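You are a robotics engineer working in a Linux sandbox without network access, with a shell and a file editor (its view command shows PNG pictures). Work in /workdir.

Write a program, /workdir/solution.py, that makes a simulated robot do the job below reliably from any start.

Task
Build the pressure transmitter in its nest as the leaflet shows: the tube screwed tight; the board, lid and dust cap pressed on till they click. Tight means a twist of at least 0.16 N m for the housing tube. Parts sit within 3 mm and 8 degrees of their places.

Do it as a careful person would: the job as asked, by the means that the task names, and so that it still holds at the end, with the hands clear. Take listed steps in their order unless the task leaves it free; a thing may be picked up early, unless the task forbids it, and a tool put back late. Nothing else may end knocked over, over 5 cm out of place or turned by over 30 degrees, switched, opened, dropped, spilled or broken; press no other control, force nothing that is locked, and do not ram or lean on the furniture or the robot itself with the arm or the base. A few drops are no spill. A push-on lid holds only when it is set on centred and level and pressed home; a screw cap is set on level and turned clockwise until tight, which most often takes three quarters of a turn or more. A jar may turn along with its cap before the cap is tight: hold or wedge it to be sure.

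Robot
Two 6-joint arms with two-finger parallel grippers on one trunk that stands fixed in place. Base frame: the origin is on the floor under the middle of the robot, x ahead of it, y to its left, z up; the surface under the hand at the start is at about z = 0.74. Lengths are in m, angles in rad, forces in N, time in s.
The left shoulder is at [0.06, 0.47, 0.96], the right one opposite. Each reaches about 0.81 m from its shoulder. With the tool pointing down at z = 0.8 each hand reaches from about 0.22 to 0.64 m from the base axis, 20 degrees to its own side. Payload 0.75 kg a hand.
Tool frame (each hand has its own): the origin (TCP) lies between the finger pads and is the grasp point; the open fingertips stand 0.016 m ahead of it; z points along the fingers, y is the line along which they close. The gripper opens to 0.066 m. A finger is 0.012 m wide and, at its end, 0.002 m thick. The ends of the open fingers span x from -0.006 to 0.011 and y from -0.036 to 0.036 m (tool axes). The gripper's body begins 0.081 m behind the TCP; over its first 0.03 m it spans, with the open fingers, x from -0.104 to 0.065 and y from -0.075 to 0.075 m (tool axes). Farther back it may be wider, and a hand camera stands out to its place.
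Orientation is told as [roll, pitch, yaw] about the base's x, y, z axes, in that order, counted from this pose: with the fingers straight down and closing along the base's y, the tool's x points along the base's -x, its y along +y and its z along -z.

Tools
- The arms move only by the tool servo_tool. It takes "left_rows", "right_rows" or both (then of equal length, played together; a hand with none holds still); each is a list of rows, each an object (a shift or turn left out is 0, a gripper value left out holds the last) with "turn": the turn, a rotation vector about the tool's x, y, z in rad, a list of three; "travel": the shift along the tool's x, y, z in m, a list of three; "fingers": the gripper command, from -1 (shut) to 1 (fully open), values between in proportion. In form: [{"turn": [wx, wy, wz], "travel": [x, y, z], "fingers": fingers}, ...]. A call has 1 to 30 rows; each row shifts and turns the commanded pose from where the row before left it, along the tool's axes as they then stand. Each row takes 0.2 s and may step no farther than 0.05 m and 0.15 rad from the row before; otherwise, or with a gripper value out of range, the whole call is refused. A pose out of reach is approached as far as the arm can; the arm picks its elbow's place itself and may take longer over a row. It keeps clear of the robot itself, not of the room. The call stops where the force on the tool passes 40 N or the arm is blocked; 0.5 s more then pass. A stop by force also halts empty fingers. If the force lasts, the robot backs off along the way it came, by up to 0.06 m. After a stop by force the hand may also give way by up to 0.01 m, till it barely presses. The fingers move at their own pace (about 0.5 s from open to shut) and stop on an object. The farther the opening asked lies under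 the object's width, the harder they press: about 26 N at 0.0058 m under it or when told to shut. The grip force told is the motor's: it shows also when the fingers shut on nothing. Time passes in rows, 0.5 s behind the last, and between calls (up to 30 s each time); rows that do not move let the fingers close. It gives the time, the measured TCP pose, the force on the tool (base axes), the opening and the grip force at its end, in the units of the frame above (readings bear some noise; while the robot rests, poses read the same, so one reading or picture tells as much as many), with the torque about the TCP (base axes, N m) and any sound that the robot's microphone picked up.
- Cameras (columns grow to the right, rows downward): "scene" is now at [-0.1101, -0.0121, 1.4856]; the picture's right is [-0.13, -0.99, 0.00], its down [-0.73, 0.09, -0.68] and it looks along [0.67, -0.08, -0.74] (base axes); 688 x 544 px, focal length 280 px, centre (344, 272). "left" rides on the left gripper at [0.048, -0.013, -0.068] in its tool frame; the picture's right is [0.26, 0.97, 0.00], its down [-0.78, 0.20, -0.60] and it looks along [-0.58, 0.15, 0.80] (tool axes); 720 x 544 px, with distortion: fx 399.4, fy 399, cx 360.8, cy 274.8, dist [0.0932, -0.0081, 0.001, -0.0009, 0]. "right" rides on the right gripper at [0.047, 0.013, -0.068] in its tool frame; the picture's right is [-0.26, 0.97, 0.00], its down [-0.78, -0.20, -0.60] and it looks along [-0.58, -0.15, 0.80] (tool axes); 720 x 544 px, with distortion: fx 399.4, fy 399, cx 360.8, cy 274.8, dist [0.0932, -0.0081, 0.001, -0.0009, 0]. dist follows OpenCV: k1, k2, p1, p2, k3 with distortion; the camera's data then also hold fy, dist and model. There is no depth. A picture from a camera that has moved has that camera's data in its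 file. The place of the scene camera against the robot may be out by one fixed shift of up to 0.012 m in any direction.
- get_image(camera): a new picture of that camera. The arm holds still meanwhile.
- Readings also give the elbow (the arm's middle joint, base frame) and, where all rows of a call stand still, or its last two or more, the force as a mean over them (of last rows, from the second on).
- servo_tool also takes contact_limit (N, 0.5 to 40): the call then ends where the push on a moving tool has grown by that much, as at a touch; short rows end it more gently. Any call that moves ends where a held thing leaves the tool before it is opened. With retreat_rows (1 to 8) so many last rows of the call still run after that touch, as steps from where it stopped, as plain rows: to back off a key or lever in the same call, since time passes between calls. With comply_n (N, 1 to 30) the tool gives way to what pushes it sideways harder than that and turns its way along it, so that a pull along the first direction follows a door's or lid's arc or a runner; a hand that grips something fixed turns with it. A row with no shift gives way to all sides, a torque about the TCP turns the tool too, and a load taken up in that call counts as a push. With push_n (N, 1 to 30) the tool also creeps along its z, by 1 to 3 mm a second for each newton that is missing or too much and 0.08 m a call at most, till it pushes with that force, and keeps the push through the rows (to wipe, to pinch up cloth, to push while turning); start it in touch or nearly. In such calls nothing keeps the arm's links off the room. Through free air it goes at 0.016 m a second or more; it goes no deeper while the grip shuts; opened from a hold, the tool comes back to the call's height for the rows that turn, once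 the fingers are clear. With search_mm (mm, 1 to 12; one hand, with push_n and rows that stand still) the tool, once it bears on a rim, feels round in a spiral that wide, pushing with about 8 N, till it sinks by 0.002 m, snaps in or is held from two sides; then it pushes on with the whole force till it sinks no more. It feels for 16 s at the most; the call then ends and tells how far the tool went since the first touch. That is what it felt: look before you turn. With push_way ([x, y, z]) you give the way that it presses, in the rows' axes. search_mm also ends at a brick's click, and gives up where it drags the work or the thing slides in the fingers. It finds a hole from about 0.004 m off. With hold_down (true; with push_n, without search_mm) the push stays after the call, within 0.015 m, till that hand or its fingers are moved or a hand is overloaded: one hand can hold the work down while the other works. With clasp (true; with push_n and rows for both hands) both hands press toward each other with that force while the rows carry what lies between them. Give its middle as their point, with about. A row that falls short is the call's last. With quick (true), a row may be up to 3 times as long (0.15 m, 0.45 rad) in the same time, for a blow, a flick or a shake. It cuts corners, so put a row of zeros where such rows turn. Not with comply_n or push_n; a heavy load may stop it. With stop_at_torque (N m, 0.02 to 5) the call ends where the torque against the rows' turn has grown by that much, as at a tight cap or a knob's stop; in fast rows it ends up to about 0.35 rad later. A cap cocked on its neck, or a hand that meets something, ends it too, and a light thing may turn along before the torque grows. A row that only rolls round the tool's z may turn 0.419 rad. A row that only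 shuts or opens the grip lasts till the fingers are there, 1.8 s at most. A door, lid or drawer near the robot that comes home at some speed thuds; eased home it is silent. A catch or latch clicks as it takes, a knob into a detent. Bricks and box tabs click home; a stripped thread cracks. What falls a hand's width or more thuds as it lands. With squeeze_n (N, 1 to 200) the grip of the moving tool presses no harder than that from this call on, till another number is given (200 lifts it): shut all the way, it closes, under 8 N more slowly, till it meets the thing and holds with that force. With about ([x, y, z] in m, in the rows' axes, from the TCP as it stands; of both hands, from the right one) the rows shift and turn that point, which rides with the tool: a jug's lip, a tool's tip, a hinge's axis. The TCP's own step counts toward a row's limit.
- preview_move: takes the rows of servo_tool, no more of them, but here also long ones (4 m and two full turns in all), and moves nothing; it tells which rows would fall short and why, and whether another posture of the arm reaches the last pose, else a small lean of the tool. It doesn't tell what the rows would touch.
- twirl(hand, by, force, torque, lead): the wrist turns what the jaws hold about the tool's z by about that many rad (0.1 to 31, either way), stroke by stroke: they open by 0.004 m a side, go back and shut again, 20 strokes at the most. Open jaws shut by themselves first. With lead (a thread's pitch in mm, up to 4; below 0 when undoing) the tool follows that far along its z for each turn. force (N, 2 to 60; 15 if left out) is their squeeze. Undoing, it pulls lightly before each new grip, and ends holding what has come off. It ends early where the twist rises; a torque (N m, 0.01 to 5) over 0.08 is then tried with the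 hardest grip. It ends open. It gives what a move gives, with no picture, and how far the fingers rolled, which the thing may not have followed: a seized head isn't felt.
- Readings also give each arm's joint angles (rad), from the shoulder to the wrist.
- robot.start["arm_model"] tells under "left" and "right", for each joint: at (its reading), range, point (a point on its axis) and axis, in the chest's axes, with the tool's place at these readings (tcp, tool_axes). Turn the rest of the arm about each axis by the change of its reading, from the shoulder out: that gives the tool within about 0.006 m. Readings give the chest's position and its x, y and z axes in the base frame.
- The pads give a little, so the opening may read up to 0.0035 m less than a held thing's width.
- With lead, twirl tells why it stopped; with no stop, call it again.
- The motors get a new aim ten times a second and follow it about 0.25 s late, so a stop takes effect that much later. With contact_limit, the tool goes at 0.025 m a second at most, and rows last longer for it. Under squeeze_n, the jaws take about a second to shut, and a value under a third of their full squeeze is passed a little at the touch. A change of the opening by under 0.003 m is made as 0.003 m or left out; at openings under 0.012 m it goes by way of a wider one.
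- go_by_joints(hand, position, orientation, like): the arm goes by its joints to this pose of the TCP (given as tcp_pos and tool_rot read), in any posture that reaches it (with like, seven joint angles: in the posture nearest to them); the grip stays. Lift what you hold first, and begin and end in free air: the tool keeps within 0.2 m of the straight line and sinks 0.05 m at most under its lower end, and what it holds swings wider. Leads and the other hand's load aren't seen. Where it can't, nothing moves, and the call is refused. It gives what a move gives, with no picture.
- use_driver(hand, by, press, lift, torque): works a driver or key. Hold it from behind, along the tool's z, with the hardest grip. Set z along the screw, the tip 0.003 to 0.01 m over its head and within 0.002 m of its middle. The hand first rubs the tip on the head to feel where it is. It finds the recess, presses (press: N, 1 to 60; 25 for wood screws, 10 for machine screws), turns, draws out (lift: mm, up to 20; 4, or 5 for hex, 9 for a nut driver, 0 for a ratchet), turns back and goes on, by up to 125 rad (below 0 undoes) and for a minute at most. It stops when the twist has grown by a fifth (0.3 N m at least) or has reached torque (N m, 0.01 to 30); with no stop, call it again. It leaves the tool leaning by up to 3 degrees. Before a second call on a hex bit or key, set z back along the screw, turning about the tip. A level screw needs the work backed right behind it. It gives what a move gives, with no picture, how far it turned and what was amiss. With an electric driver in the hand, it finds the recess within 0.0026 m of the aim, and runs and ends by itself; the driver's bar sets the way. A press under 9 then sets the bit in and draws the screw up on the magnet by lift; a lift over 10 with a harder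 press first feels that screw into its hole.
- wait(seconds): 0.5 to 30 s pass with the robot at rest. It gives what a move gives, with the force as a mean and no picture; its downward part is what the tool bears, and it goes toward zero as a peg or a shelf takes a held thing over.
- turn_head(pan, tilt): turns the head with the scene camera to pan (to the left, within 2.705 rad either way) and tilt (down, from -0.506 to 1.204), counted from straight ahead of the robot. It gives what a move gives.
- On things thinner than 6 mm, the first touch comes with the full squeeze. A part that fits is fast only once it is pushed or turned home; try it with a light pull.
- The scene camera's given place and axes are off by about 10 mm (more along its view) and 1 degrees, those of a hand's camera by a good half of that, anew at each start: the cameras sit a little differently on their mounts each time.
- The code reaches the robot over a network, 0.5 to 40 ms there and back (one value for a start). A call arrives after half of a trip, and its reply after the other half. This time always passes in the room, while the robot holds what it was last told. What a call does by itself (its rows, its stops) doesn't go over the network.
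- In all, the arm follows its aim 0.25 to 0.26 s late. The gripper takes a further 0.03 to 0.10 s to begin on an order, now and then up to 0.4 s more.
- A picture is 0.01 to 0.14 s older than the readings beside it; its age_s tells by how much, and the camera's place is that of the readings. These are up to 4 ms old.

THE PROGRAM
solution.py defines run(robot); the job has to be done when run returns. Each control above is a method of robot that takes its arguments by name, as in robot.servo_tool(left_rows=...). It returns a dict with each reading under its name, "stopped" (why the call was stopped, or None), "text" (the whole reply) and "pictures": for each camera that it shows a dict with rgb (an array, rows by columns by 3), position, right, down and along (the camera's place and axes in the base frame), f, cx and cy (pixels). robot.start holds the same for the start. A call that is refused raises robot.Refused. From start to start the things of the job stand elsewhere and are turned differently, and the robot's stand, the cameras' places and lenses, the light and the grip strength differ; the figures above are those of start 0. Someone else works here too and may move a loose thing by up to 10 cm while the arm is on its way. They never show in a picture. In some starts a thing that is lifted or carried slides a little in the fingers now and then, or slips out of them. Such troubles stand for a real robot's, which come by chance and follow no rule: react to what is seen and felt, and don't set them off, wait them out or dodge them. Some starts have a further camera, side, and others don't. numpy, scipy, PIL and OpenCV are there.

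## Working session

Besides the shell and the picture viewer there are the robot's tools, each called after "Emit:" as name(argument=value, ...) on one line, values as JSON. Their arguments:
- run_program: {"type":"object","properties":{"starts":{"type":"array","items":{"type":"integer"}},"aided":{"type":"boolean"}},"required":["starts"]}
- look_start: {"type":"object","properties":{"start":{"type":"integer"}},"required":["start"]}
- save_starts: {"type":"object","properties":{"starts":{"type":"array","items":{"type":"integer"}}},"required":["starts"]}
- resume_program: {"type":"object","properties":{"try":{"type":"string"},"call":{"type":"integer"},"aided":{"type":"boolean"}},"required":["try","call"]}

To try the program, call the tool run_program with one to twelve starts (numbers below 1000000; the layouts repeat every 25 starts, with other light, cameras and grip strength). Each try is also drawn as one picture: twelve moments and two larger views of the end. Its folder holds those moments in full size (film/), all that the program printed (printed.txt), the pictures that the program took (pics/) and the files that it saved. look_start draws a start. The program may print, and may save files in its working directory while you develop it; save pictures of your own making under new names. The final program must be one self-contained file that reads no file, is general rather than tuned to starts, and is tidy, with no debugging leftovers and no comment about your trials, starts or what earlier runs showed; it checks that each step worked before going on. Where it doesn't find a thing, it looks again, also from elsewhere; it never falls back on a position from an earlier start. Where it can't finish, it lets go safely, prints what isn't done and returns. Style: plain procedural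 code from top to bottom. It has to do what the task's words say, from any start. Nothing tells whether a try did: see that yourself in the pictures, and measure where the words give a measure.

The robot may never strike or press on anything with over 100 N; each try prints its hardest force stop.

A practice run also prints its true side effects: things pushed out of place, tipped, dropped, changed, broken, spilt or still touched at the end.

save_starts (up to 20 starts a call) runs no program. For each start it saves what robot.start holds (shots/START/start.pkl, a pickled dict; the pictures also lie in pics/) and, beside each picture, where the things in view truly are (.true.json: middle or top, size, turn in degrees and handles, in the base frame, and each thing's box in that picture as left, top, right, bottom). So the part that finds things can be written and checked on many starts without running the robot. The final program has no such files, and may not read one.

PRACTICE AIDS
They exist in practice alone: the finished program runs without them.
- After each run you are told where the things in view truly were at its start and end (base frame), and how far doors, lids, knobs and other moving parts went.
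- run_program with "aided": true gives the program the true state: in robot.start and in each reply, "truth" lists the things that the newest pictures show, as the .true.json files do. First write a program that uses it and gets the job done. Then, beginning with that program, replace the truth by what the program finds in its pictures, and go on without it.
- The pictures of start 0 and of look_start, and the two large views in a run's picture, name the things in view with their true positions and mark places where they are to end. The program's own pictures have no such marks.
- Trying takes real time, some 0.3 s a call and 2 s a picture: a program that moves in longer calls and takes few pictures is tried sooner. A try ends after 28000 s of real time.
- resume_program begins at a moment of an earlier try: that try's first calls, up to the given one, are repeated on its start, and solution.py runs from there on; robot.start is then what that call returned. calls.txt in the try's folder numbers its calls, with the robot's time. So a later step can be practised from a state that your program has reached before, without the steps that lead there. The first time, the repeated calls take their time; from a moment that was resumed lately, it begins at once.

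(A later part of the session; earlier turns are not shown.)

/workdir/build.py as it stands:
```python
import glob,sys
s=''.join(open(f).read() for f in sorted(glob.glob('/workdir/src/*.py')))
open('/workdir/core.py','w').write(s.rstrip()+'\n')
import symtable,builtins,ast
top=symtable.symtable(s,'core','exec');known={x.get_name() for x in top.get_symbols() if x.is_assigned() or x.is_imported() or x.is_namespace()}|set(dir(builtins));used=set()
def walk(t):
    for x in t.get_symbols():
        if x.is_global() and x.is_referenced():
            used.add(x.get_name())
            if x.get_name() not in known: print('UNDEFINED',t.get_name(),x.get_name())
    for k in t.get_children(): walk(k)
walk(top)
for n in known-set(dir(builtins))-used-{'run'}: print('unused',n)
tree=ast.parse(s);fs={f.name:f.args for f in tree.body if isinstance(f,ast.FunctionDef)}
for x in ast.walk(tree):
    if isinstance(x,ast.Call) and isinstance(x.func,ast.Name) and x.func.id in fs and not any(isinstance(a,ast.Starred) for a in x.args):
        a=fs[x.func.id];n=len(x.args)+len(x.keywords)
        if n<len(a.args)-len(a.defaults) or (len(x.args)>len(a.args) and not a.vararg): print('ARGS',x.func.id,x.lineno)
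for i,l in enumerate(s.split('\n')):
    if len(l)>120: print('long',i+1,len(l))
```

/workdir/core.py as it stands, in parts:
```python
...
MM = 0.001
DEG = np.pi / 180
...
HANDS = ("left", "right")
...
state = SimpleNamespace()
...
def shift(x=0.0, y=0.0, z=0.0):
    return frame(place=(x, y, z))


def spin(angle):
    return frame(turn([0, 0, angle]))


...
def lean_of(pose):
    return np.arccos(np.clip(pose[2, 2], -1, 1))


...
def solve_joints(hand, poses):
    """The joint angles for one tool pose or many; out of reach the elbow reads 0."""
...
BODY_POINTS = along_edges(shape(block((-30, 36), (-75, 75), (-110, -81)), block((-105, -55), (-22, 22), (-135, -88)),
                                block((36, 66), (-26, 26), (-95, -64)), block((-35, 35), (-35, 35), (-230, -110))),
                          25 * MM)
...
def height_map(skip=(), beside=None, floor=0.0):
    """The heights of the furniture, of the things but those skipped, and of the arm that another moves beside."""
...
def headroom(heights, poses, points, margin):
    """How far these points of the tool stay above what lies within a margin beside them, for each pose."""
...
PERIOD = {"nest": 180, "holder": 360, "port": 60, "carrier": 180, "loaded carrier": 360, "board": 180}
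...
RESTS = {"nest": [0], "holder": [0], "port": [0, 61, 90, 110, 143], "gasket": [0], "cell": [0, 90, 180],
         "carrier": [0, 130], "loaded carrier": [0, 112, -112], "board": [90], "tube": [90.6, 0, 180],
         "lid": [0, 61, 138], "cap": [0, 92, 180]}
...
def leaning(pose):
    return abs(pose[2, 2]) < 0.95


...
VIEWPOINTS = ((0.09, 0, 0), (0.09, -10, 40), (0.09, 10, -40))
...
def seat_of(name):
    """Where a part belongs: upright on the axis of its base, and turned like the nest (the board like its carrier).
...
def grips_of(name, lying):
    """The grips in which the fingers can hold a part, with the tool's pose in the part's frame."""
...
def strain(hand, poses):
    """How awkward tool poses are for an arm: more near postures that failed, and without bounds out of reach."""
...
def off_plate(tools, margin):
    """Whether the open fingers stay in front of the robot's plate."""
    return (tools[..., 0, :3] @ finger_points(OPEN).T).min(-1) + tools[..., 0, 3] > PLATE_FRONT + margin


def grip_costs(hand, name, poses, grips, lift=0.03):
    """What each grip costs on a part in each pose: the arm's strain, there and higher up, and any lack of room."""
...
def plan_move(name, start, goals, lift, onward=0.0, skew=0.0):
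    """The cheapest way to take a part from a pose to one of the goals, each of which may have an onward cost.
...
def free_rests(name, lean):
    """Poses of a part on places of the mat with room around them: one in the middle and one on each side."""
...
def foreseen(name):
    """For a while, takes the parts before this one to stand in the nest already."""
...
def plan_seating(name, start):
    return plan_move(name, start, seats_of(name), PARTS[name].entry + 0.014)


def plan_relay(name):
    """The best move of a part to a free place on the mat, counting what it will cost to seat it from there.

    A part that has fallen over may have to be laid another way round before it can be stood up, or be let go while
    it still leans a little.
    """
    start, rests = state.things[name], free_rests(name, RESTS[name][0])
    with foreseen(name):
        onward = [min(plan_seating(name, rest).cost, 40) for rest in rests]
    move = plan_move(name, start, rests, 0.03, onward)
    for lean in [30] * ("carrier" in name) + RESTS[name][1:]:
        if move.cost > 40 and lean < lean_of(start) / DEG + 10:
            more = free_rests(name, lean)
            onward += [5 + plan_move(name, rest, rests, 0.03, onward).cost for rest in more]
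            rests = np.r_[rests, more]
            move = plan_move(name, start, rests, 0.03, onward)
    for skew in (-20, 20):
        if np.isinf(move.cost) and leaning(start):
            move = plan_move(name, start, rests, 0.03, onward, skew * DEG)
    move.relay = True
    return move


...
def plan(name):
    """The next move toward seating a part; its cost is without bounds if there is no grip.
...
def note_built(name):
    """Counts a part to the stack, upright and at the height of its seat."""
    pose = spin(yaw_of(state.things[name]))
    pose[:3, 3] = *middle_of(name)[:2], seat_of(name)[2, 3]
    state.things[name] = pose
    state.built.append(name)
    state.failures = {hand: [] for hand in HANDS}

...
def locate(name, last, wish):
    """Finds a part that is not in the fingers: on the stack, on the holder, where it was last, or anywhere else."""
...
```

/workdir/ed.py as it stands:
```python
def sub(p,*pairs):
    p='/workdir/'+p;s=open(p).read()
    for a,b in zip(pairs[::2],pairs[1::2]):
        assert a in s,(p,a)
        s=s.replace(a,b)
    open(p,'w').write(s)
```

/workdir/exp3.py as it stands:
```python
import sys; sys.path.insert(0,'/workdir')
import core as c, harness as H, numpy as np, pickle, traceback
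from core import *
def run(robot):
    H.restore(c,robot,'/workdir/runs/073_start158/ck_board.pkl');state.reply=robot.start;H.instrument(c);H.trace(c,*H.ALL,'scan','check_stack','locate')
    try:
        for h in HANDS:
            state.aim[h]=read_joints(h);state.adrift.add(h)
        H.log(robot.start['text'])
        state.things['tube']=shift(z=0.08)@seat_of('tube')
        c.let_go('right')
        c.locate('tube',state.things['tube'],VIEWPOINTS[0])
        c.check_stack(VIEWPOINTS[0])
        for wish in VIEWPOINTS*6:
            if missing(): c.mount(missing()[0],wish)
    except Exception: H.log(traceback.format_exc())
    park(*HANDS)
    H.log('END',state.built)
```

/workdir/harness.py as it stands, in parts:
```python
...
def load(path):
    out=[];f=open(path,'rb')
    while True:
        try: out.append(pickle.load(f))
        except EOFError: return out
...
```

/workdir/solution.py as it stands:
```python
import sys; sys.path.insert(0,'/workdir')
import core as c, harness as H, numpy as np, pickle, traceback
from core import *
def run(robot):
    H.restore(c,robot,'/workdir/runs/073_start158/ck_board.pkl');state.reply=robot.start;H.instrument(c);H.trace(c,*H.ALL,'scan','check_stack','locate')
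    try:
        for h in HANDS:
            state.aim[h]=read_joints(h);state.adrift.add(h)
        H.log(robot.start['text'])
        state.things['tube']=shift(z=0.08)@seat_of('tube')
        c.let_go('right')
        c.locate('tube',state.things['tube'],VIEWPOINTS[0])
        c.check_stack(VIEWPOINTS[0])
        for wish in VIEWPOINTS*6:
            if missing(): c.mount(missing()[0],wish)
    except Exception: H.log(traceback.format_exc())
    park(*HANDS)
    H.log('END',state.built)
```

View /workdir/runs/074_start158/film.png

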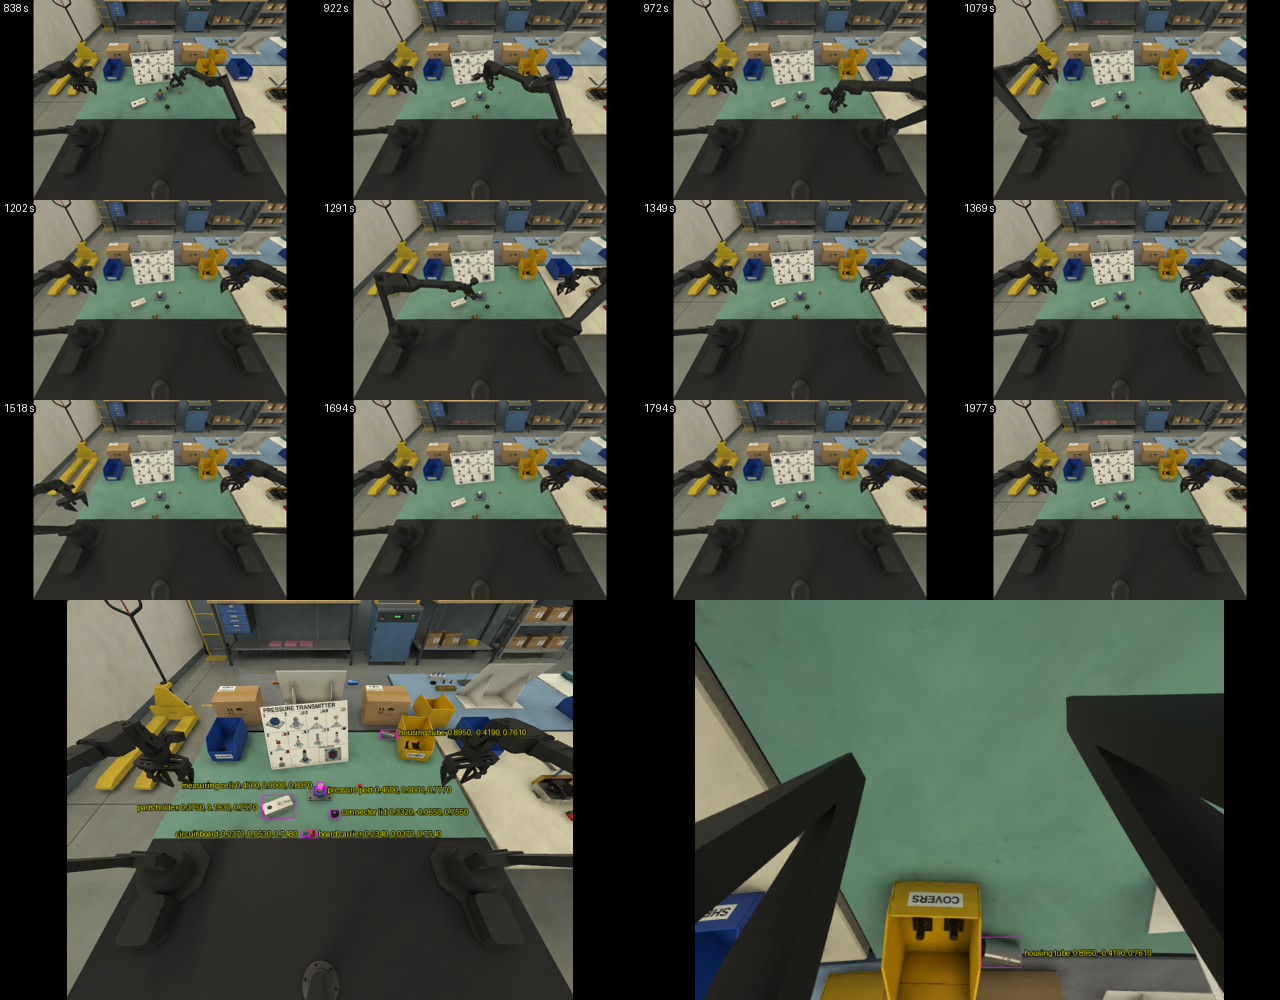

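```bash
cd /workdir && python3 - <<'E'
from ed import sub
sub('exp3.py',"        c.locate('tube',state.things['tube'],VIEWPOINTS[0])\n","        del state.things['tube'];state.steps=state.steps[:5]\n")
E
cp exp3.py solution.py; cat src/35_room.py
```

```text
# ---------------------------------------------------------------- keeping clear
# The room is a map of heights over the bench. It includes the plate on which the arms stand.

CELL, MAP_CORNER, MAP_SIZE = 2 * MM, np.array([0.0, -0.8]), (500, 800)
CLUTTER = 0.065


def along_edges(solid, gap):
    return np.vstack([np.linspace(a, b, int(np.linalg.norm(b - a) / gap) + 2) for a, b in solid.ends])


FINGER_POINTS = along_edges(SHAPES["finger"], 9 * MM)
BODY_POINTS = along_edges(shape(block((-30, 36), (-75, 75), (-110, -81)), block((-105, -55), (-22, 22), (-135, -88)),
                                block((36, 66), (-26, 26), (-95, -64)), block((-35, 35), (-35, 35), (-230, -110))),
                          25 * MM)


def height_at(heights, places):
    cells = np.clip(np.rint((places[..., :2] - MAP_CORNER) / CELL).astype(int), 0, np.array(MAP_SIZE) - 1)
    return heights[cells[..., 0], cells[..., 1]]


def disc_of(radius, cell=CELL):
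    return cv2.getStructuringElement(cv2.MORPH_ELLIPSE, (2 * int(round(radius / cell)) + 1,) * 2)


def finger_poses(tool, width):
    return [tool @ frame(np.diag([1.0, side, 1.0]), (0, side * width / 2, 0)) for side in (-1, 1)]


def finger_points(*widths):
    return np.vstack([apply(pose, FINGER_POINTS) for width in widths for pose in finger_poses(np.eye(4), width)])


def hand_points(width):
    return np.vstack([finger_points(width), BODY_POINTS])


def height_map(skip=(), beside=None, floor=0.0):
    """The heights of the furniture, of the things but those skipped, and of the arm that another moves beside."""
    solids = [apply(pose, solid) for name, pose in state.things.items() if name not in skip
              for solid in SHAPES[name].solids]
    if beside:
        tool = tool_pose(beside)
        arm = [end + block((-1, 1), (-1, 1), (0, 10)) * 0.05 for end in (SHOULDER[beside], apply(tool, [0, 0, -0.2]))]
        solids += [np.vstack(arm), apply(tool, hand_points(OPEN))]
    heights = np.zeros(MAP_SIZE, np.float32)
    for corners in sorted(solids, key=lambda corners: corners[:, 2].max()):
        cells = np.rint((corners[:, :2] - MAP_CORNER) / CELL).astype(np.int32)
        cv2.fillConvexPoly(heights, cv2.convexHull(cells[:, ::-1].copy()), corners[:, 2].max() - BENCH)
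    return np.maximum(np.maximum(heights, state.furniture), floor)


def room_around(name):
    """A map of how far it is to the nearest other thing."""
    return cv2.distanceTransform((height_map((name,)) == 0).astype(np.uint8), cv2.DIST_L2, 5) * CELL


def headroom(heights, poses, points, margin):
    """How far these points of the tool stay above what lies within a margin beside them, for each pose."""
    heights = cv2.dilate(heights, disc_of(margin))
    poses, points = poses.astype(np.float32), points.astype(np.float32)
    places = points @ np.swapaxes(poses[..., :3, :3], -1, -2) + poses[..., None, :3, 3]
    rows, columns = (np.clip((places[..., i] - float(MAP_CORNER[i])) / CELL + 0.5, 0, MAP_SIZE[i] - 1).astype(np.int16)
                     for i in (0, 1))
    return (places[..., 2] - BENCH - heights[rows, columns]).min(-1)


def moving_points(hand):
    points = hand_points(opening(hand))
    if hand in state.held:
        name, in_tool = state.held[hand]
        points = np.vstack([points, apply(in_tool, SHAPES[name].corners)])
    return points


def raised(hand, pose, lift):
    """A pose that is lifted, and drawn in as far as is needed to stay in reach."""
    out = bearing(hand, pose[:3, 3])
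    for draw in np.linspace(0, 0.6, 5) * lift:
        lifted = shift(-draw * np.cos(out), -draw * np.sin(out), lift) @ pose
        if motor_joints(hand, lifted)[2] > LOWEST[2] + 0.1:
            break
    return lifted


def way_to(hand, goal):
    """Joint goals that lead to a pose over everything in the way, lifted at both ends as far as is needed."""
    heights, points = height_map(beside=OTHER[hand], floor=CLUTTER), moving_points(hand)
    start, best = tool_pose(hand), None
    for lifts in sorted(itertools.product((0, 0.015, 0.03, 0.05, 0.08, 0.12, 0.17), repeat=2), key=sum):
        ends = [raised(hand, pose, lift) for pose, lift in zip((start, goal), lifts)]
        way = np.linspace(*(motor_joints(hand, end) for end in ends), 20)
        poses = np.array([chain(hand, true_joints(hand, joints))[0] for joints in way])
        room = headroom(heights, poses, points, 12 * MM).min()
        if way[:, 2].min() > LOWEST[2] - 0.15 and (best is None or room > best[0] + MM):
            best = room, ends
            if room > 10 * MM:
                break
    if best is None or best[0] < 0:
        return None
    first, last = best[1]
    return [motor_joints(hand, pose) for pose in (blend(start, first, 0.5), first, last, blend(last, goal, 0.5), goal)]


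def travel(hand, goal):
    """Goes to a pose by a free way.

    The friction of a nearly straight arm reads as a large force and may stop it in free air; it then goes on slowly.
    """
    for step in (0.03, 0.01, 0.01, 0.01, 0.01):
        anchor(hand)
        goals = way_to(hand, goal)
        if goals and follow(hand, goals, step):
            return True
        if not goals or read_joints(hand)[2] > 0.8:
            break
    return False


def parking(hand):
    return slanted(-0.15 * SIDE[hand], 0, (0.3, 0.45 * SIDE[hand], 1.0))


def park(*hands):
    for hand in hands:
        if np.linalg.norm(tool_pose(hand)[:3, 3] - parking(hand)[:3, 3]) > 0.03 and travel(hand, parking(hand)):
            swing(hand, parking(hand))
```

Emit:
resume_program(try="071_start158", call=554, aided=true)

```text
start 158: the program ran to its end; ended at 2127 s after 746 calls; force stops 0; side effects: none; picture: runs/075_start158/film.png
truly, at the start (base frame, m): pressure port middle [0.251, 0.208, 0.764], turned 75.0 degrees; measuring cell middle [0.341, 0.02, 0.747], turned 51.0 degrees; board carrier middle [0.339, 0.33, 0.752], turned -67.0 degrees; circuit board middle [0.394, 0.153, 0.781], turned -64.0 degrees; housing tube middle [0.541, -0.104, 0.761], turned -55.0 degrees; connector lid middle [0.534, 0.01, 0.754], turned -133.0 degrees; dust cap middle [0.497, -0.198, 0.748], turned -172.0 degrees; parts holder middle [0.374, 0.194, 0.757], turned -64.0 degrees; brass bush middle [0.725, 0.478, 0.755], turned 180.0 degrees; transmitter leaflet middle [0.738, 0.064, 0.873], turned -81.0 degrees; brass bush middle [0.726, 0.52, 0.755], turned 180.0 degrees
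truly, at the end (base frame, m): pressure port middle [0.45, -0.001, 0.777], turned -90.0 degrees; sealing gasket middle [0.45, -0.001, 0.797], turned -61.0 degrees; measuring cell middle [0.46, 0.245, 0.747], turned 137.0 degrees; board carrier middle [0.251, 0.117, 0.754], turned -98.0 degrees; circuit board middle [0.235, 0.119, 0.748], turned -98.0 degrees; housing tube middle [0.437, -0.251, 0.76], turned 45.0 degrees; connector lid middle [0.332, -0.065, 0.755], turned -163.0 degrees; dust cap middle [0.414, -0.269, 0.748], turned -171.0 degrees; parts holder middle [0.375, 0.193, 0.757], turned -64.0 degrees
```

```bash
cd /workdir && grep -v -E '^[0-9]+ (inch|settle|bear)' runs/075_start158/log.txt | tail -n +22 | cut -c1-240 | head -120
```

```text
stopped in row 22 (right hand): the held thing left the tool; the commanded pose is now the measured one
586 STACK NOT WHOLE
586 inspect  False loaded carrier rel [0.  0.1 0.1 0.  0.  0. ] sup 0.13 
590 examine   loaded carrier False 
595 examine   loaded carrier True [239.74 115.22 749.6 ] lean 112 
595 find   loaded carrier True [239.74 115.22 749.6 ] lean 112 
595 locate   
599 inspect  False cell rel [-0.  -0.   0.2  0.   0.   0. ] sup 0.62 TRUE [353  26 747] yaw 126.0 tilt 180
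603 examine   cell False TRUE [353  26 747] yaw 126.0 tilt 180
608 examine   cell True [352.57  20.42 746.18] lean 180 TRUE [353  26 747] yaw 126.0 tilt 180
608 find   cell True [352.57  20.42 746.18] lean 180 TRUE [353  26 747] yaw 126.0 tilt 180
608 locate   
612 inspect  True gasket rel [ 0.3  0.2 -0.   3.4 -3.3  0. ] sup 1.00 TRUE [450  -1 797] yaw -61.0 tilt 0
612 locate   
612 note_built   gasket
== checkpoint gasket after call 612
612 check_stack   
617 plan   cell cost 39.61 left relay True q [-1.    0.9   1.14  0.    1.1   0.31] [-0.52  0.68  1.59  0.    0.88 -0.26] w26 skew 0.00
620 resight   cell True [353.22  20.25 745.7 ] lean 180 TRUE [353  26 747] yaw 126.0 tilt 180
622 resight   cell True [353.33  19.8  745.49] lean 179 TRUE [353  26 747] yaw 126.0 tilt 180
633 set_fingers left True -> 24.8 33.1N
634 pick left  
643 lower left  7 calls left 1.9
646 set_down left  
649 examine   cell True [460.47 239.64 746.09] lean 180 TRUE [458 246 747] yaw -175.0 tilt 180
649 locate   
649 fasten  False cell
652 plan   cell cost 39.77 left relay True q [-0.53  0.68  1.59  0.    0.87  0.52] [-0.52  0.68  1.59  0.    0.88 -0.52] w26 skew 0.00
655 resight   cell True [460.9  239.43 745.74] lean 180 TRUE [458 246 747] yaw -175.0 tilt 180
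657 resight   cell True [460.8  239.38 745.49] lean 179 TRUE [458 246 747] yaw -175.0 tilt 180
682 set_fingers left True -> 24.9 32.8N
683 pick left  
691 lower left  6 calls left 2.6
694 set_down left  
697 examine   cell True [460.65 239.37 746.16] lean 180 TRUE [458 246 747] yaw -100.0 tilt 180
697 locate   
697 fasten  False cell
700 plan   cell cost 39.77 left relay True q [-0.53  0.68  1.59  0.    0.87  0.52] [-0.52  0.68  1.59  0.    0.88 -0.52] w26 skew 0.00
703 resight   cell True [461.39 239.8  746.02] lean 180 TRUE [458 246 747] yaw -100.0 tilt 180
705 resight   cell True [461.28 239.61 745.53] lean 179 TRUE [458 246 747] yaw -100.0 tilt 180
727 set_fingers left True -> 24.4 33.0N
728 pick left  
736 lower left  6 calls left 3.4
739 set_down left  
742 examine   cell True [462.4  239.76 746.21] lean 180 TRUE [460 246 747] yaw -43.0 tilt 180
742 locate   
742 fasten  False cell
745 plan   cell cost 39.78 left relay True q [-0.52  0.68  1.58  0.    0.88  0.52] [-0.52  0.68  1.59  0.    0.88 -0.52] w26 skew 0.00
748 resight   cell True [462.78 239.02 745.92] lean 180 TRUE [460 246 747] yaw -43.0 tilt 180
750 resight   cell True [463.01 238.99 745.71] lean 179 TRUE [460 246 747] yaw -43.0 tilt 180
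769 set_fingers left True -> 24.6 33.0N
770 pick left  
782 lower left  10 calls left 1.7
785 set_down left  
788 examine   cell True [460.22 238.62 746.29] lean 180 TRUE [458 245 747] yaw 18.0 tilt 180
788 locate   
788 fasten  False cell
791 plan   cell cost 39.77 left relay True q [-0.53  0.68  1.59  0.    0.87  0.52] [-0.52  0.68  1.59  0.    0.88 -0.52] w26 skew 0.00
794 resight   cell True [460.77 238.58 745.61] lean 180 TRUE [458 245 747] yaw 18.0 tilt 180
796 resight   cell True [461.14 238.45 745.63] lean 179 TRUE [458 245 747] yaw 18.0 tilt 180
810 set_fingers left True -> 24.3 32.5N
811 pick left  
821 lower left  8 calls left 2.0
824 set_down left  
827 examine   cell True [460.57 238.88 746.37] lean 180 TRUE [458 246 747] yaw 78.0 tilt 180
827 locate   
827 fasten  False cell
830 plan   cell cost 39.77 left relay True q [-0.53  0.68  1.59  0.    0.88  0.52] [-0.52  0.68  1.59  0.    0.88 -0.52] w26 skew 0.00
833 resight   cell True [461.31 239.32 745.84] lean 180 TRUE [458 246 747] yaw 78.0 tilt 180
835 resight   cell True [461.22 239.04 745.54] lean 179 TRUE [458 246 747] yaw 78.0 tilt 180
848 set_fingers left True -> 24.8 33.2N
849 pick left  
858 lower left  7 calls left 3.6
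861 set_down left  
864 examine   cell True [459.9  241.03 746.44] lean 180 TRUE [457 247 747] yaw 137.0 tilt 180
864 locate   
864 fasten  False cell
867 plan   cell cost 39.78 left relay True q [-0.52  0.67  1.6   0.    0.87  0.52] [-0.52  0.68  1.59  0.    0.88 -0.52] w26 skew 0.00
870 resight   cell True [460.19 240.33 745.92] lean 180 TRUE [457 247 747] yaw 137.0 tilt 180
872 resight   cell True [460.23 240.14 745.44] lean 179 TRUE [457 247 747] yaw 137.0 tilt 180
891 set_fingers left True -> 24.6 33.5N
892 pick left  
899 lower left  5 calls left 2.0
902 set_down left  
905 examine   cell True [461.51 238.98 746.14] lean 180 TRUE [459 246 747] yaw -163.0 tilt 180
905 locate   
905 fasten  False cell
908 plan   cell cost 39.77 left relay True q [-0.53  0.68  1.58  0.    0.88  0.52] [-0.52  0.68  1.59  0.    0.88 -0.52] w26 skew 0.00
911 resight   cell True [462.27 238.94 745.86] lean 179 TRUE [459 246 747] yaw -163.0 tilt 180
913 resight   cell True [462.08 238.9  745.4 ] lean 179 TRUE [459 246 747] yaw -163.0 tilt 180
930 set_fingers left True -> 24.8 32.9N
931 pick left  
938 lower left  5 calls left 4.0
941 set_down left  
944 examine   cell True [461.37 238.59 746.32] lean 180 TRUE [459 246 747] yaw -103.0 tilt 180
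944 locate   
944 fasten  False cell
947 plan   cell cost 39.77 left relay True q [-0.53  0.68  1.58  0.    0.88  0.52] [-0.52  0.68  1.59  0.    0.88 -0.52] w26 skew 0.00
950 resight   cell True [461.94 239.41 745.93] lean 180 TRUE [459 246 747] yaw -103.0 tilt 180
952 resight   cell True [461.68 239.07 745.33] lean 179 TRUE [459 246 747] yaw -103.0 tilt 180
967 set_fingers left True -> 24.8 32.5N
968 pick left  
976 lower left  6 calls left 5.2
979 set_down left  
982 examine   cell True [461.58 239.75 746.18] lean 180 TRUE [459 245 747] yaw -44.0 tilt 180
982 locate   
982 fasten  False cell
985 plan   cell cost 39.78 left relay True q [-0.52  0.68  1.58  0.    0.88  0.52] [-0.52  0.68  1.59  0.    0.88 -0.52] w26 skew 0.00
988 resight   cell True [461.65 238.94 745.91] lean 180 TRUE [459 245 747] yaw -44.0 tilt 180
990 resight   cell True [462.01 238.62 745.56] lean 179 TRUE [459 245 747] yaw -44.0 tilt 180
999 set_fingers left True -> 24.3 33.2N
1000 pick left  
1008 lower left  6 calls left 1.8
1011 set_down left  
1014 examine   cell True [461.47 238.58 746.03] lean 180 TRUE [459 245 747] yaw 16.0 tilt 180
1014 locate   
1014 fasten  False cell
1017 plan   cell cost 39.77 left relay True q [-0.53  0.68  1.58  0.    0.88  0.52] [-0.52  0.68  1.59  0.    0.88 -0.52] w26 skew 0.00
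1020 resight   cell True [461.78 238.4  745.83] lean 180 TRUE [459 245 747] yaw 16.0 tilt 180
1022 resight   cell True [461.73 238.37 745.44] lean 179 TRUE [459 245 747] yaw 16.0 tilt 180
```

```bash
cd /workdir && cat src/20_shapes.py; grep -n "RESTS" src/*.py | cut -c1-220; grep -n "def resting" -A14 src/*.py; grep -n "def leaning" -A4 src/*.py
```

```text
# ---------------------------------------------------------------- shapes

def lathe(profile, sides=36, at=(0, 0), phase=0.0):
    """The corners of a round solid, from (diameter, height) pairs."""
    a = phase + np.arange(sides) * 2 * np.pi / sides
    return np.vstack([np.c_[at[0] + d / 2 * np.cos(a), at[1] + d / 2 * np.sin(a), np.full(sides, z)]
                      for d, z in profile])


def disc(diameter, low, high, sides=36, at=(0, 0)):
    return lathe([(diameter, low), (diameter, high)], sides, at)


def hexagon(*profile):
    """A six-sided solid, from (width across flats, height) pairs."""
    return lathe([(flats / np.cos(30 * DEG), z) for flats, z in profile], 6, phase=30 * DEG)


def block(xs, ys, zs):
    return np.array(list(itertools.product(xs, ys, zs)), float)


def shape(*solids, crease=56):
    """A union of convex solids: their face planes, and each edge with the two faces that meet in it.

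    Edges show in a picture on the outline, and where the faces meet at more than the crease angle.
    """
    ends, faces, planes = [], [], []
    for corners in solids:
        hull = ConvexHull(corners * MM)
        equations = hull.equations
        planes.append(equations[np.unique(equations.round(6), axis=0, return_index=True)[1]])
        for i, j in np.ndindex(hull.neighbors.shape):
            k = hull.neighbors[i, j]
            if k > i and equations[i, :3] @ equations[k, :3] < 0.9999:
                ends.append(hull.points[np.delete(hull.simplices[i], j)])
                faces.append(equations[[i, k]])
    faces = np.array(faces)
    corners = np.vstack(solids) * MM
    middle = (corners.min(0) + corners.max(0)) / 2
    return SimpleNamespace(solids=[s * MM for s in solids], corners=corners, planes=planes, ends=np.array(ends),
                           faces=faces, sharp=(faces[:, 0, :3] * faces[:, 1, :3]).sum(1) < np.cos(crease * DEG),
                           middle=middle, radius=np.linalg.norm(corners - middle, axis=1).max())


CARRIER = [disc(31.9, 0, 10.9), disc(26.4, -0.03, 0),
           *[block((9.5 * s, 14.7 * s), (-3.95, 3.95), (10.9, 24.8)) for s in (-1, 1)]]
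SHAPES = {
    "nest": shape(block((-54.9, 54.9), (-42, 42), (0, 8.2)), hexagon((59.1, 8.2), (59.1, 35.2)),
                  hexagon((41.7, 35.2), (41.7, 35.23)),
                  *[disc(9.6, 8.2, 11.5, 16, (x, y)) for x in (-45, 45) for y in (-32, 32)]),
    "holder": shape(block((-65, 65), (-30, 30), (0, 21.6)), disc(22.4, 21.6, 21.63, 24, (-36, 0)),
                    disc(15.9, 21.6, 30, 20, (10, 0)), disc(11, 30, 34.5, 20, (10, 0)),
                    block((30, 60), (-6, 6), (21.6, 30.4))),
    "port": shape(disc(20.8, 0, 17.9), hexagon((39.4, 17.9), (41.4, 19.2), (41.4, 32.9), (39.4, 34.2)),
                  lathe([(34.2, 34.2), (34.2, 42.9), (31.8, 44)]), lathe([(12.2, 44), (12.2, 50.8), (9.6, 52.2)], 24),
                  disc(2.6, 52.2, 52.23, 12), crease=40),
    "gasket": shape(lathe([(17.6 + 4.4 * np.cos(a), 2.2 + 2.2 * np.sin(a)) for a in np.arange(-3, 4) * 30 * DEG])),
    "cell": shape(lathe([(25.9, 0), (25.9, 13), (24.7, 13.6)]), disc(16.8, 13.6, 13.63), disc(8, 13.63, 13.66, 24),
                  disc(12.6, -0.03, 0, 24)),
    "carrier": shape(*CARRIER),
    "board": shape(block((-12, 12), (-0.8, 0.8), (0, 37.6))),
    "loaded carrier": shape(*CARRIER, block((-12, 12), (-0.8, 0.8), (11, 48.6)),
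                            block((-4, 4), (-1.8, -0.8), (26, 34))),
    "tube": shape(lathe([(41.5, 0), (41.5, 11.4), (40, 12)]), disc(40, 12, 80), disc(34, 80, 80.03),
                  disc(35, -0.03, 0)),
    "lid": shape(disc(32, 0, 6.9), lathe([(39.7, 6.9), (39.7, 15.3), (36.8, 17)]),
                 lathe([(11.9, 17), (11.9, 28), (10.4, 28.8)], 24)),
    "cap": shape(lathe([(18.9, 0), (18.9, 0.9), (17.2, 14.7), (15.6, 15.7)]), disc(12.8, -0.03, 0, 24)),
    "mouth": shape(disc(34, -0.1, 0.1)),
    "plate": shape(block((-300, PLATE_FRONT / MM), (-800, 800), (0, PLATE_HEIGHT / MM))),
    "finger": shape(np.array([[-1.5, 0, 17], [8.5, 0, 17.8], [-1.5, 2, 17], [8.5, 2, 17.5], [-26, 7, -50],
                              [36, 7, -50], [-26, 30, -50], [36, 32, -50], [14.3, 17.3, -15]])),
}

# The three straight edges that the hand's camera sees of a fingertip, in the tool frame with the fingers shut.
TIP_EDGES = MM * np.array([[(0.5, -0.09, 17.25), (6.5, 0.03, 17.48)], [(-3.31, 0.24, 13.8), (-13.69, 3.13, -15)],
                           [(8.29, 3.11, 14.55), (12.94, 13.05, -8.4)]])
src/45_colour.py:10:RESTS = {"nest": [0], "holder": [0], "port": [0, 61, 90, 110, 143], "gasket": [0], "cell": [0, 90, 180],
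src/60_find.py:71:    spotted = spot(view, name, place, np.array([reach, reach]), (1 + (name == "holder")) * MM, RESTS[name])
src/60_find.py:129:    for score, pose in spot_in_scene(view, name, RESTS[name]):
src/60_find.py:141:    for score, pose in spot(look(hand), name, point, np.array([0.14, 0.14]), 2 * MM, RESTS[name], 2):
src/60_find.py:179:        lean = min(RESTS[name], key=lambda rest: abs(rest * DEG - lean_of(state.things[name])))
src/70_plan.py:175:    start, rests = state.things[name], free_rests(name, RESTS[name][0])
src/70_plan.py:179:    for lean in [30] * ("carrier" in name) + RESTS[name][1:]:
src/90_run.py:45:    if not examine(name, resting(name, RESTS[name][0], 0, middle_of(name, last)), wish):
src/90_run.py:56:            rests = np.concatenate([free_rests(name, lean) for lean in RESTS[name][:2]])
src/45_colour.py:37:def resting(name, lean, yaw, place):
src/45_colour.py-38-    """The pose of a thing that lies on the bench with its middle over a place."""
src/45_colour.py-39-    pose = spin(yaw) @ frame(turn([lean * DEG, 0, 0] if name == "board" or "carrier" in name else [0, lean * DEG, 0]))
src/45_colour.py-40-    lowest = apply(pose, SHAPES[name].corners)[:, 2].min()
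src/45_colour.py-41-    return shift(*(place[:2] - apply(pose, SHAPES[name].middle)[:2]), BENCH - lowest) @ pose
src/45_colour.py-42-
src/45_colour.py-43-
src/45_colour.py-44-def middle_of(name, pose=None):
src/45_colour.py-45-    return apply(state.things[name] if pose is None else pose, SHAPES[name].middle)
src/45_colour.py-46-
src/45_colour.py-47-
src/45_colour.py-48-def leaning(pose):
src/45_colour.py-49-    return abs(pose[2, 2]) < 0.95
src/45_colour.py-50-
src/45_colour.py-51-
src/45_colour.py:48:def leaning(pose):
src/45_colour.py-49-    return abs(pose[2, 2]) < 0.95
src/45_colour.py-50-
src/45_colour.py-51-
src/45_colour.py-52-def shadow(view, name, pose, corner, cell, size, height):
```

```bash
cd /workdir && cat > t59.py <<'E'
import pickle,core as c,harness as H,numpy as np
from core import *
n,d=pickle.load(open('runs/075_start158/ck_gasket.pkl','rb'));vars(state).update(d)
name='cell'
print(state.steps,state.built)
rests=free_rests(name,0)
with foreseen(name): onward=[min(plan_seating(name,r).cost,40) for r in rests]
print(np.round(onward,1))
more=free_rests(name,90);o2=[5+plan_move(name,r,rests,0.03,onward).cost for r in more];print(np.round(o2,1))
rests=np.r_[rests,more];onward+=o2
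more=free_rests(name,180)
for dz in (0,-0.6,-1.3):
    print(dz,np.round([plan_move(name,shift(z=dz*MM)@r,rests,0.03,onward).cost for r in more[::4]],1),[r[:2,3] for r in more[::12]])
for a in range(0,16,2): 
    m=plan_move(name,more[12]@spin(a*DEG),rests,0.03,onward);print(a,m.cost,m.hand,solve_joints(m.hand,m.start@m.grip['tool']),solve_joints(m.hand,m.goal@m.grip['tool']))
print(plan_move(name,state.things[name],rests,0.03,onward).cost)
E
python3 t59.py
```

```text
['port', 'gasket', 'cell', 'loaded carrier'] ['port', 'gasket']
[1.  1.  1.  1.  1.  1.  1.  1.  1.  1.  1.  1.  1.5 1.5 1.5 1.5 1.5 1.5 1.5 1.5 1.5 1.5 1.5 1.5 1.4 1.4 1.4 1.4 1.4 1.4 1.4 1.4 1.4 1.4 1.4 1.4]
[ inf 33.2  inf 28.4  inf  inf 27.  28.4 38.4 30.5  inf  inf  inf 28.9 24.3 25.5 29.8 39.4 32.3 29.9  inf 29.   inf  inf 27.7 28.4 34.3 24.1 25.2 24.5 27.8 37.9 34.4 26.8 24.4 23.8]
0 [ inf 49.4  inf  inf 38.9 48.7 39.8 34.1 46.4] [array([0.34, 0.02]), array([0.46, 0.24]), array([ 0.38, -0.2 ])]
-0.6 [ inf 49.5  inf  inf 38.9 48.7 39.8 34.1 46.5] [array([0.34, 0.02]), array([0.46, 0.24]), array([ 0.38, -0.2 ])]
-1.3 [ inf 54.5  inf  inf 43.9 48.7 39.8 39.1 46.5] [array([0.34, 0.02]), array([0.46, 0.24]), array([ 0.38, -0.2 ])]Traceback (most recent call last):
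  File "/workdir/t59.py", line 15, in <module>
    m=plan_move(name,more[12]@spin(a*DEG),rests,0.03,onward);print(a,m.cost,m.hand,solve_joints(m.hand,m.start@m.grip['tool']),solve_joints(m.hand,m.goal@m.grip['tool']))
                                                                            ^^^^^^
AttributeError: 'types.SimpleNamespace' object has no attribute 'hand'
```

```bash
cd /workdir && sed -n 1,36p src/45_colour.py && python3 - <<'E'
from ed import sub
sub('src/70_plan.py',
'''    it still leans a little.
    """
    start, rests = state.things[name], free_rests(name, RESTS[name][0])
''','''    it still leans a little. A round part that stands on its head can be tipped to any side.
    """
    start, rests = state.things[name], free_rests(name, RESTS[name][0])
    rolls = [spin(angle * DEG) for angle in range(0, 360, 360 if name in PERIOD or leaning(start) else 30)]
''',
'''            rests = np.r_[rests, more]
            move = plan_move(name, start, rests, 0.03, onward)
''','''            rests = np.r_[rests, more]
            move = min((plan_move(name, start, rests @ roll, 0.03, onward) for roll in rolls), key=lambda way: way.cost)
''')
E
python3 build.py; cat > t59.py <<'E'
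import pickle,core as c,harness as H,numpy as np,time
from core import *
n,d=pickle.load(open('runs/075_start158/ck_gasket.pkl','rb'));vars(state).update(d)
for name in ('cell','loaded carrier'):
  for k in range(5):
    t=time.time();m=plan(name)
    if np.isinf(m.cost): print('none');break
    print(m.name,round(m.cost,1),m.hand,m.relay,np.degrees(lean_of(m.goal)).round(),m.goal[:3,3],m.skew,m.grip['width'],solve_joints(m.hand,m.start@m.grip['tool']),solve_joints(m.hand,m.goal@m.grip['tool']),round(time.time()-t,1))
    state.things[m.name]=m.goal
    if not m.relay: note_built(name);break
E
python3 t59.py
```

```text
# ---------------------------------------------------------------- spotting things by their colour

COLOUR = {"nest": "blue or steel", "holder": "white or green", "tube": "steel", "port": "steel", "lid": "black",
          "cell": "white", "carrier": "orange", "loaded carrier": "orange or green", "cap": "red", "gasket": "green",
          "board": "green", "mouth": "black"}
# The turn about its axis after which a thing looks the same (0 for a round one), in degrees.
PERIOD = {"nest": 180, "holder": 360, "port": 60, "carrier": 180, "loaded carrier": 360, "board": 180}
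# The leans at which a thing can rest on the bench, in degrees, the likeliest first.
RESTS = {"nest": [0], "holder": [0], "port": [0, 61, 90, 110, 143], "gasket": [0], "cell": [0, 90, 180],
         "carrier": [0, 130], "loaded carrier": [0, 112, -112], "board": [90], "tube": [90.6, 0, 180],
         "lid": [0, 61, 138], "cap": [0, 92, 180]}


def mat_colour(view):
    """The colour that prevails where a picture shows the middle of the bench, leaving out the dark arms."""
    rows, columns = np.indices(view.image.shape[:2])[:, ::8, ::8].reshape(2, -1)
    places = on_plane(view, np.c_[columns, rows], BENCH)[:, :2]
    outside = np.maximum(np.abs(places - (0.44, 0)) - (0.24, 0.55), 0).sum(1)
    colours = view.image[rows, columns][outside <= np.percentile(outside, 5)]
    return np.median(colours[colours[:, 1] >= 0.5 * np.percentile(colours[:, 1], 75)], 0)


def colour_masks(view):
    """Where each colour is seen. Colours are judged against the green mat, which takes the light's tint out."""
    logs = np.log((view.image + 4) / (mat_colour(view) + 4))
    red, blue, light = logs[..., 0] - logs[..., 1], logs[..., 2] - logs[..., 1], logs.mean(2)
    grey = (red > 0.16) & (red < 0.7) & (blue < 0.4)
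    masks = {"mat": (np.abs(red) < 0.16) & (np.abs(blue) < 0.16) & (light > -0.9) & (light < 0.4),
             "steel": grey * np.where(light > -1.1, 1, 0.5), "black": (light < -0.9) & (red < 0.8) & (red > -0.1),
             "white": grey * np.clip((light + 0.3) / 0.5, 0, 1), "blue": (blue > 0.4) & (red < 0.2),
             "orange": (red > 0.7) & (blue < -0.3 * red), "red": (red > 0.8) & (blue >= -0.3 * red),
             "green": (red < 0.1) & (blue < -0.14) & (light < -0.2)}
    return {name: mask.astype(np.float32) for name, mask in masks.items()}


cell 35.0 left True 90.0 [0.46 0.23 0.75] 0.0 0.026000000000000002 [-1.28  1.08  1.02  0.83  1.38 -2.12] [-0.83  0.85  1.47  0.75  1.21  0.85] 14.3
cell 10.9 left False 0.0 [ 0.45 -0.01  0.8 ] 0.0 0.026000000000000002 [-0.25  0.81  1.5  -0.68  1.12 -0.9 ] [-0.63  0.96  1.14 -1.12  1.    1.85] 0.3
none
```

```bash
cd /workdir && cat > t60.py <<'E'
import pickle,core as c,harness as H,numpy as np
from core import *
n,d=pickle.load(open('runs/075_start158/ck_gasket.pkl','rb'));vars(state).update(d)
state.things['cell']=seat_of('cell');note_built('cell')
name='loaded carrier';start=state.things[name];print(start)
rests=free_rests(name,0)
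with foreseen(name): onward=[min(plan_seating(name,r).cost,40) for r in rests]
print(np.round(onward,1))
for lean in (30,112,-112):
    more=free_rests(name,lean);o2=[5+plan_move(name,r,rests,0.03,onward).cost for r in more];print(lean,np.round(o2,1))
    rests=np.r_[rests,more];onward+=o2
    print(plan_move(name,start,rests,0.03,onward).cost)
g=grips_of(name,True)
for h in HANDS:
  for dx in (0,0.01,0.02,0.04): print(h,dx,np.isfinite(grip_costs(h,name,(shift(dx)@start)[None],g)).sum())
tools=start@g['tool'];ok=(abs(tools[:,2,1])<.2)&(tools[:,2,2]<-.7)
for t,w in zip(tools[ok][::2],g['width'][ok][::2]):
    if w>.03: print(t[:3,2],t[:3,0],solve_joints('left',t),strain('left',t),off_plate(t,10*MM),headroom(height_map((name,)),t,BODY_POINTS,8*MM))
E
python3 t60.py
```

```text
[[ 0.14  0.37 -0.92  0.26]
 [ 0.99 -0.04  0.14  0.11]
 [ 0.01 -0.93 -0.38  0.76]
 [ 0.    0.    0.    1.  ]]
[2.1 3.2 5.1 6.2 4.4 3.4 2.8 2.  1.4 1.1 1.1 1.5 2.6 3.2 3.9 4.6 5.1 4.3 3.6 2.9 2.3 1.6 1.5 1.9 3.  3.7 4.3 4.5 3.9 3.2 2.5 1.8 1.5 1.4 1.7 2.3]
30 [7.6 8.2 8.7 8.7 8.9 8.3 7.6 7.3 7.6 8.2 7.6 7.3 8.5 8.2 9.2 9.9 8.4 8.8 8.4 7.7 7.3 7.7 8.5 8.9 8.1 8.8 9.2 8.8 8.7 8.7 8.8 9.  8.4 7.8 7.5 7.6]
inf
112 [24.1 23.7 34.2 35.  23.9 22.2 24.2 31.1 25.  20.2 21.4 25.3 21.6 23.7 41.1 39.2 23.4 21.8 22.5 24.2 32.  26.4 24.8 25.6 23.  21.3 20.9 21.4 21.8 21.8 20.7 20.7 21.3 23.7 30.7 28.7]
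inf
-112 [inf inf inf inf inf inf inf inf inf inf inf inf inf inf inf inf inf inf inf inf inf inf inf inf inf inf inf inf inf inf inf inf inf inf inf inf]
inf
left 0 102
left 0.01 103
left 0.02 105
left 0.04 124
right 0 10
right 0.01 11
right 0.02 11
right 0.04 14
[ 0.64 -0.08 -0.77] [ 0.76 -0.12  0.64] [-1.4   0.57  2.11  1.3   0.69  0.74] 4.46227469339288 True -0.082512476
[ 0.56 -0.07 -0.83] [ 0.82 -0.12  0.56] [-1.35  0.53  2.1   1.13  0.62  0.95] 3.536739039988804 True -0.06276331
[ 0.47 -0.05 -0.88] [ 0.87 -0.13  0.47] [-1.3   0.52  2.07  0.94  0.57  1.17] 2.791340544072147 True -0.051879145
[ 0.37 -0.04 -0.93] [ 0.92 -0.14  0.38] [-1.25  0.49  2.04  0.7   0.56  1.44] 2.214711515222916 True -0.032523252
[ 0.28 -0.03 -0.96] [ 0.95 -0.14  0.28] [-1.2   0.5   1.99  0.48  0.57  1.69] 1.9349468999929709 True -0.022557117
[ 0.17 -0.01 -0.98] [ 0.97 -0.14  0.17] [-1.15  0.5   1.95  0.27  0.63  1.92] 1.8926096967985166 True -0.0045085326
[ 0.07  0.   -1.  ] [ 0.99 -0.14  0.07] [-1.11  0.53  1.89  0.1   0.69  2.1 ] 2.0146372051343175 True 0.0032462701
[-0.03  0.02 -1.  ] [ 0.99 -0.14 -0.03] [-1.06  0.54  1.84 -0.03  0.79  2.24] 2.2421722091671943 True 0.018720351
[-0.14  0.03 -0.99] [ 0.98 -0.14 -0.14] [-1.02  0.59  1.78 -0.13  0.88  2.35] 2.540330558505877 True 0.025238179
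[-0.24  0.05 -0.97] [ 0.96 -0.13 -0.24] [-0.98  0.62  1.71 -0.21  1.    2.43] 2.8915455586573637 True 0.039165877
[-0.34  0.06 -0.94] [ 0.93 -0.13 -0.34] [-0.95  0.68  1.64 -0.27  1.09  2.49] 3.3072045380196697 True 0.06150508
[-0.43  0.07 -0.9 ] [ 0.89 -0.12 -0.44] [-0.92  0.72  1.56 -0.32  1.22  2.53] 3.771158015235203 True 0.056922793
[-0.52  0.09 -0.85] [ 0.84 -0.11 -0.53] [-0.89  0.79  1.49 -0.37  1.31  2.57] 4.3113209178039735 True 0.043316245
[-0.61  0.1  -0.79] [ 0.78 -0.1  -0.62] [-0.86  0.85  1.41 -0.41  1.44  2.59] 4.902432840948204 True 0.030533407
[-0.69  0.11 -0.72] [ 0.71 -0.09 -0.69] [-0.84  0.91  1.34 -0.46  1.54  2.6 ] 5.592351540048102 True 0.015915785
[-0.69  0.11 -0.72] [-0.71  0.09  0.69] [-0.83  0.93  1.3  -0.45  1.56 -0.54] 2.7194576250934133 True 0.0108586885
[-0.61  0.1  -0.79] [-0.78  0.1   0.62] [-0.86  0.87  1.39 -0.41  1.43 -0.55] 2.050431194141945 True 0.020480428
[-0.52  0.09 -0.85] [-0.84  0.11  0.53] [-0.88  0.8   1.46 -0.37  1.33 -0.57] 1.512692231496061 True 0.0373762
[-0.43  0.07 -0.9 ] [-0.89  0.12  0.44] [-0.91  0.75  1.55 -0.32  1.21 -0.6 ] 1.0724746405532735 True 0.045734856
[-0.34  0.06 -0.94] [-0.93  0.13  0.34] [-0.94  0.69  1.61 -0.27  1.11 -0.65] 0.7284668403157143 True 0.062147353
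[-0.24  0.05 -0.97] [-0.96  0.13  0.24] [-0.97  0.65  1.69 -0.2   0.99 -0.71] 0.4870567678159575 True 0.06284633
[-0.14  0.03 -0.99] [-0.98  0.14  0.14] [-1.01  0.59  1.75 -0.12  0.9  -0.79] 0.3569728884502713 True 0.08062711
[-0.03  0.02 -1.  ] [-0.99  0.14  0.03] [-1.05  0.57  1.82 -0.03  0.79 -0.89] 0.3547271292332784 True 0.08804169
[ 0.07  0.   -1.  ] [-0.99  0.14 -0.07] [-1.09  0.53  1.88  0.1   0.71 -1.02] 0.5119497295692661 True 0.087281585
[ 0.17 -0.01 -0.98] [-0.97  0.14 -0.17] [-1.14  0.52  1.93  0.26  0.63 -1.2 ] 0.8848209141889037 True -0.009639658
[ 0.28 -0.03 -0.96] [-0.95  0.14 -0.28] [-1.19  0.49  1.98  0.46  0.59 -1.42] 1.5252995032742893 True -0.02854196
[ 0.37 -0.04 -0.93] [-0.92  0.14 -0.38] [-1.23  0.5   2.02  0.7   0.55 -1.68] 2.5308954676266566 True -0.042011
[ 0.47 -0.05 -0.88] [-0.87  0.13 -0.47] [-1.29  0.5   2.06  0.92  0.58 -1.93] 3.758243119630258 True -0.047068335
[ 0.56 -0.07 -0.83] [-0.82  0.12 -0.56] [-1.33  0.53  2.09  1.14  0.62 -2.17] 5.243213907269443 True -0.061308302
[ 0.64 -0.08 -0.77] [-0.76  0.12 -0.64] [-1.39  0.55  2.11  1.28  0.69 -2.36] 6.601601767369752 False -0.06711862
```

```bash
cd /workdir && python3 - <<'E'
from ed import sub
sub('src/70_plan.py','[30] * ("carrier" in name)','[30, -30] * ("carrier" in name)')
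E
python3 build.py; python3 t59.py; sed -i 's/VIEWPOINTS\*6/VIEWPOINTS*4/' exp3.py; cp exp3.py solution.py
```

```text
cell 35.0 left True 90.0 [0.46 0.23 0.75] 0.0 0.026000000000000002 [-1.28  1.08  1.02  0.83  1.38 -2.12] [-0.83  0.85  1.47  0.75  1.21  0.85] 14.3
cell 10.9 left False 0.0 [ 0.45 -0.01  0.8 ] 0.0 0.026000000000000002 [-0.25  0.81  1.5  -0.68  1.12 -0.9 ] [-0.63  0.96  1.14 -1.12  1.    1.85] 0.3
loaded carrier 22.2 left True 112.0 [0.35 0.03 0.76] 0.0 0.032 [-1.01  0.6   1.76 -0.13  0.89 -0.78] [-0.94  0.92  1.1  -0.12  1.2  -0.89] 58.1
loaded carrier 16.2 right True 30.0 [ 0.39 -0.19  0.75] 0.0 0.032 [ 1.3   0.96  1.26 -1.01  0.96  1.93] [0.66 1.02 1.06 0.08 1.69 0.12] 40.3
loaded carrier 3.8 right False 0.0 [ 0.45 -0.01  0.8 ] 0.0 0.032 [ 0.71  0.54  1.87 -0.03  0.63  0.21] [ 0.99  0.88  1.04 -0.4   1.02 -1.99] 0.1
```

Emit:
resume_program(try="071_start158", call=554, aided=true)

```text
start 158: the program ran to its end; ended at 1853 s after 371 calls; force stops 0; side effects: none; picture: runs/076_start158/film.png
truly, at the start (base frame, m): pressure port middle [0.251, 0.208, 0.764], turned 75.0 degrees; measuring cell middle [0.341, 0.02, 0.747], turned 51.0 degrees; board carrier middle [0.339, 0.33, 0.752], turned -67.0 degrees; circuit board middle [0.394, 0.153, 0.781], turned -64.0 degrees; housing tube middle [0.541, -0.104, 0.761], turned -55.0 degrees; connector lid middle [0.534, 0.01, 0.754], turned -133.0 degrees; dust cap middle [0.497, -0.198, 0.748], turned -172.0 degrees; parts holder middle [0.374, 0.194, 0.757], turned -64.0 degrees; brass bush middle [0.725, 0.478, 0.755], turned 180.0 degrees; transmitter leaflet middle [0.738, 0.064, 0.873], turned -81.0 degrees; brass bush middle [0.726, 0.52, 0.755],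 turned 180.0 degrees
truly, at the end (base frame, m): pressure port middle [0.45, 0.0, 0.777], turned -90.0 degrees; board carrier middle [0.289, 0.167, 0.754], turned -132.0 degrees; circuit board middle [0.277, 0.178, 0.748], turned -132.0 degrees; housing tube middle [0.566, 0.029, 0.76], turned 100.0 degrees; connector lid middle [0.332, -0.065, 0.755], turned -163.0 degrees; parts holder middle [0.375, 0.193, 0.757], turned -64.0 degrees
```

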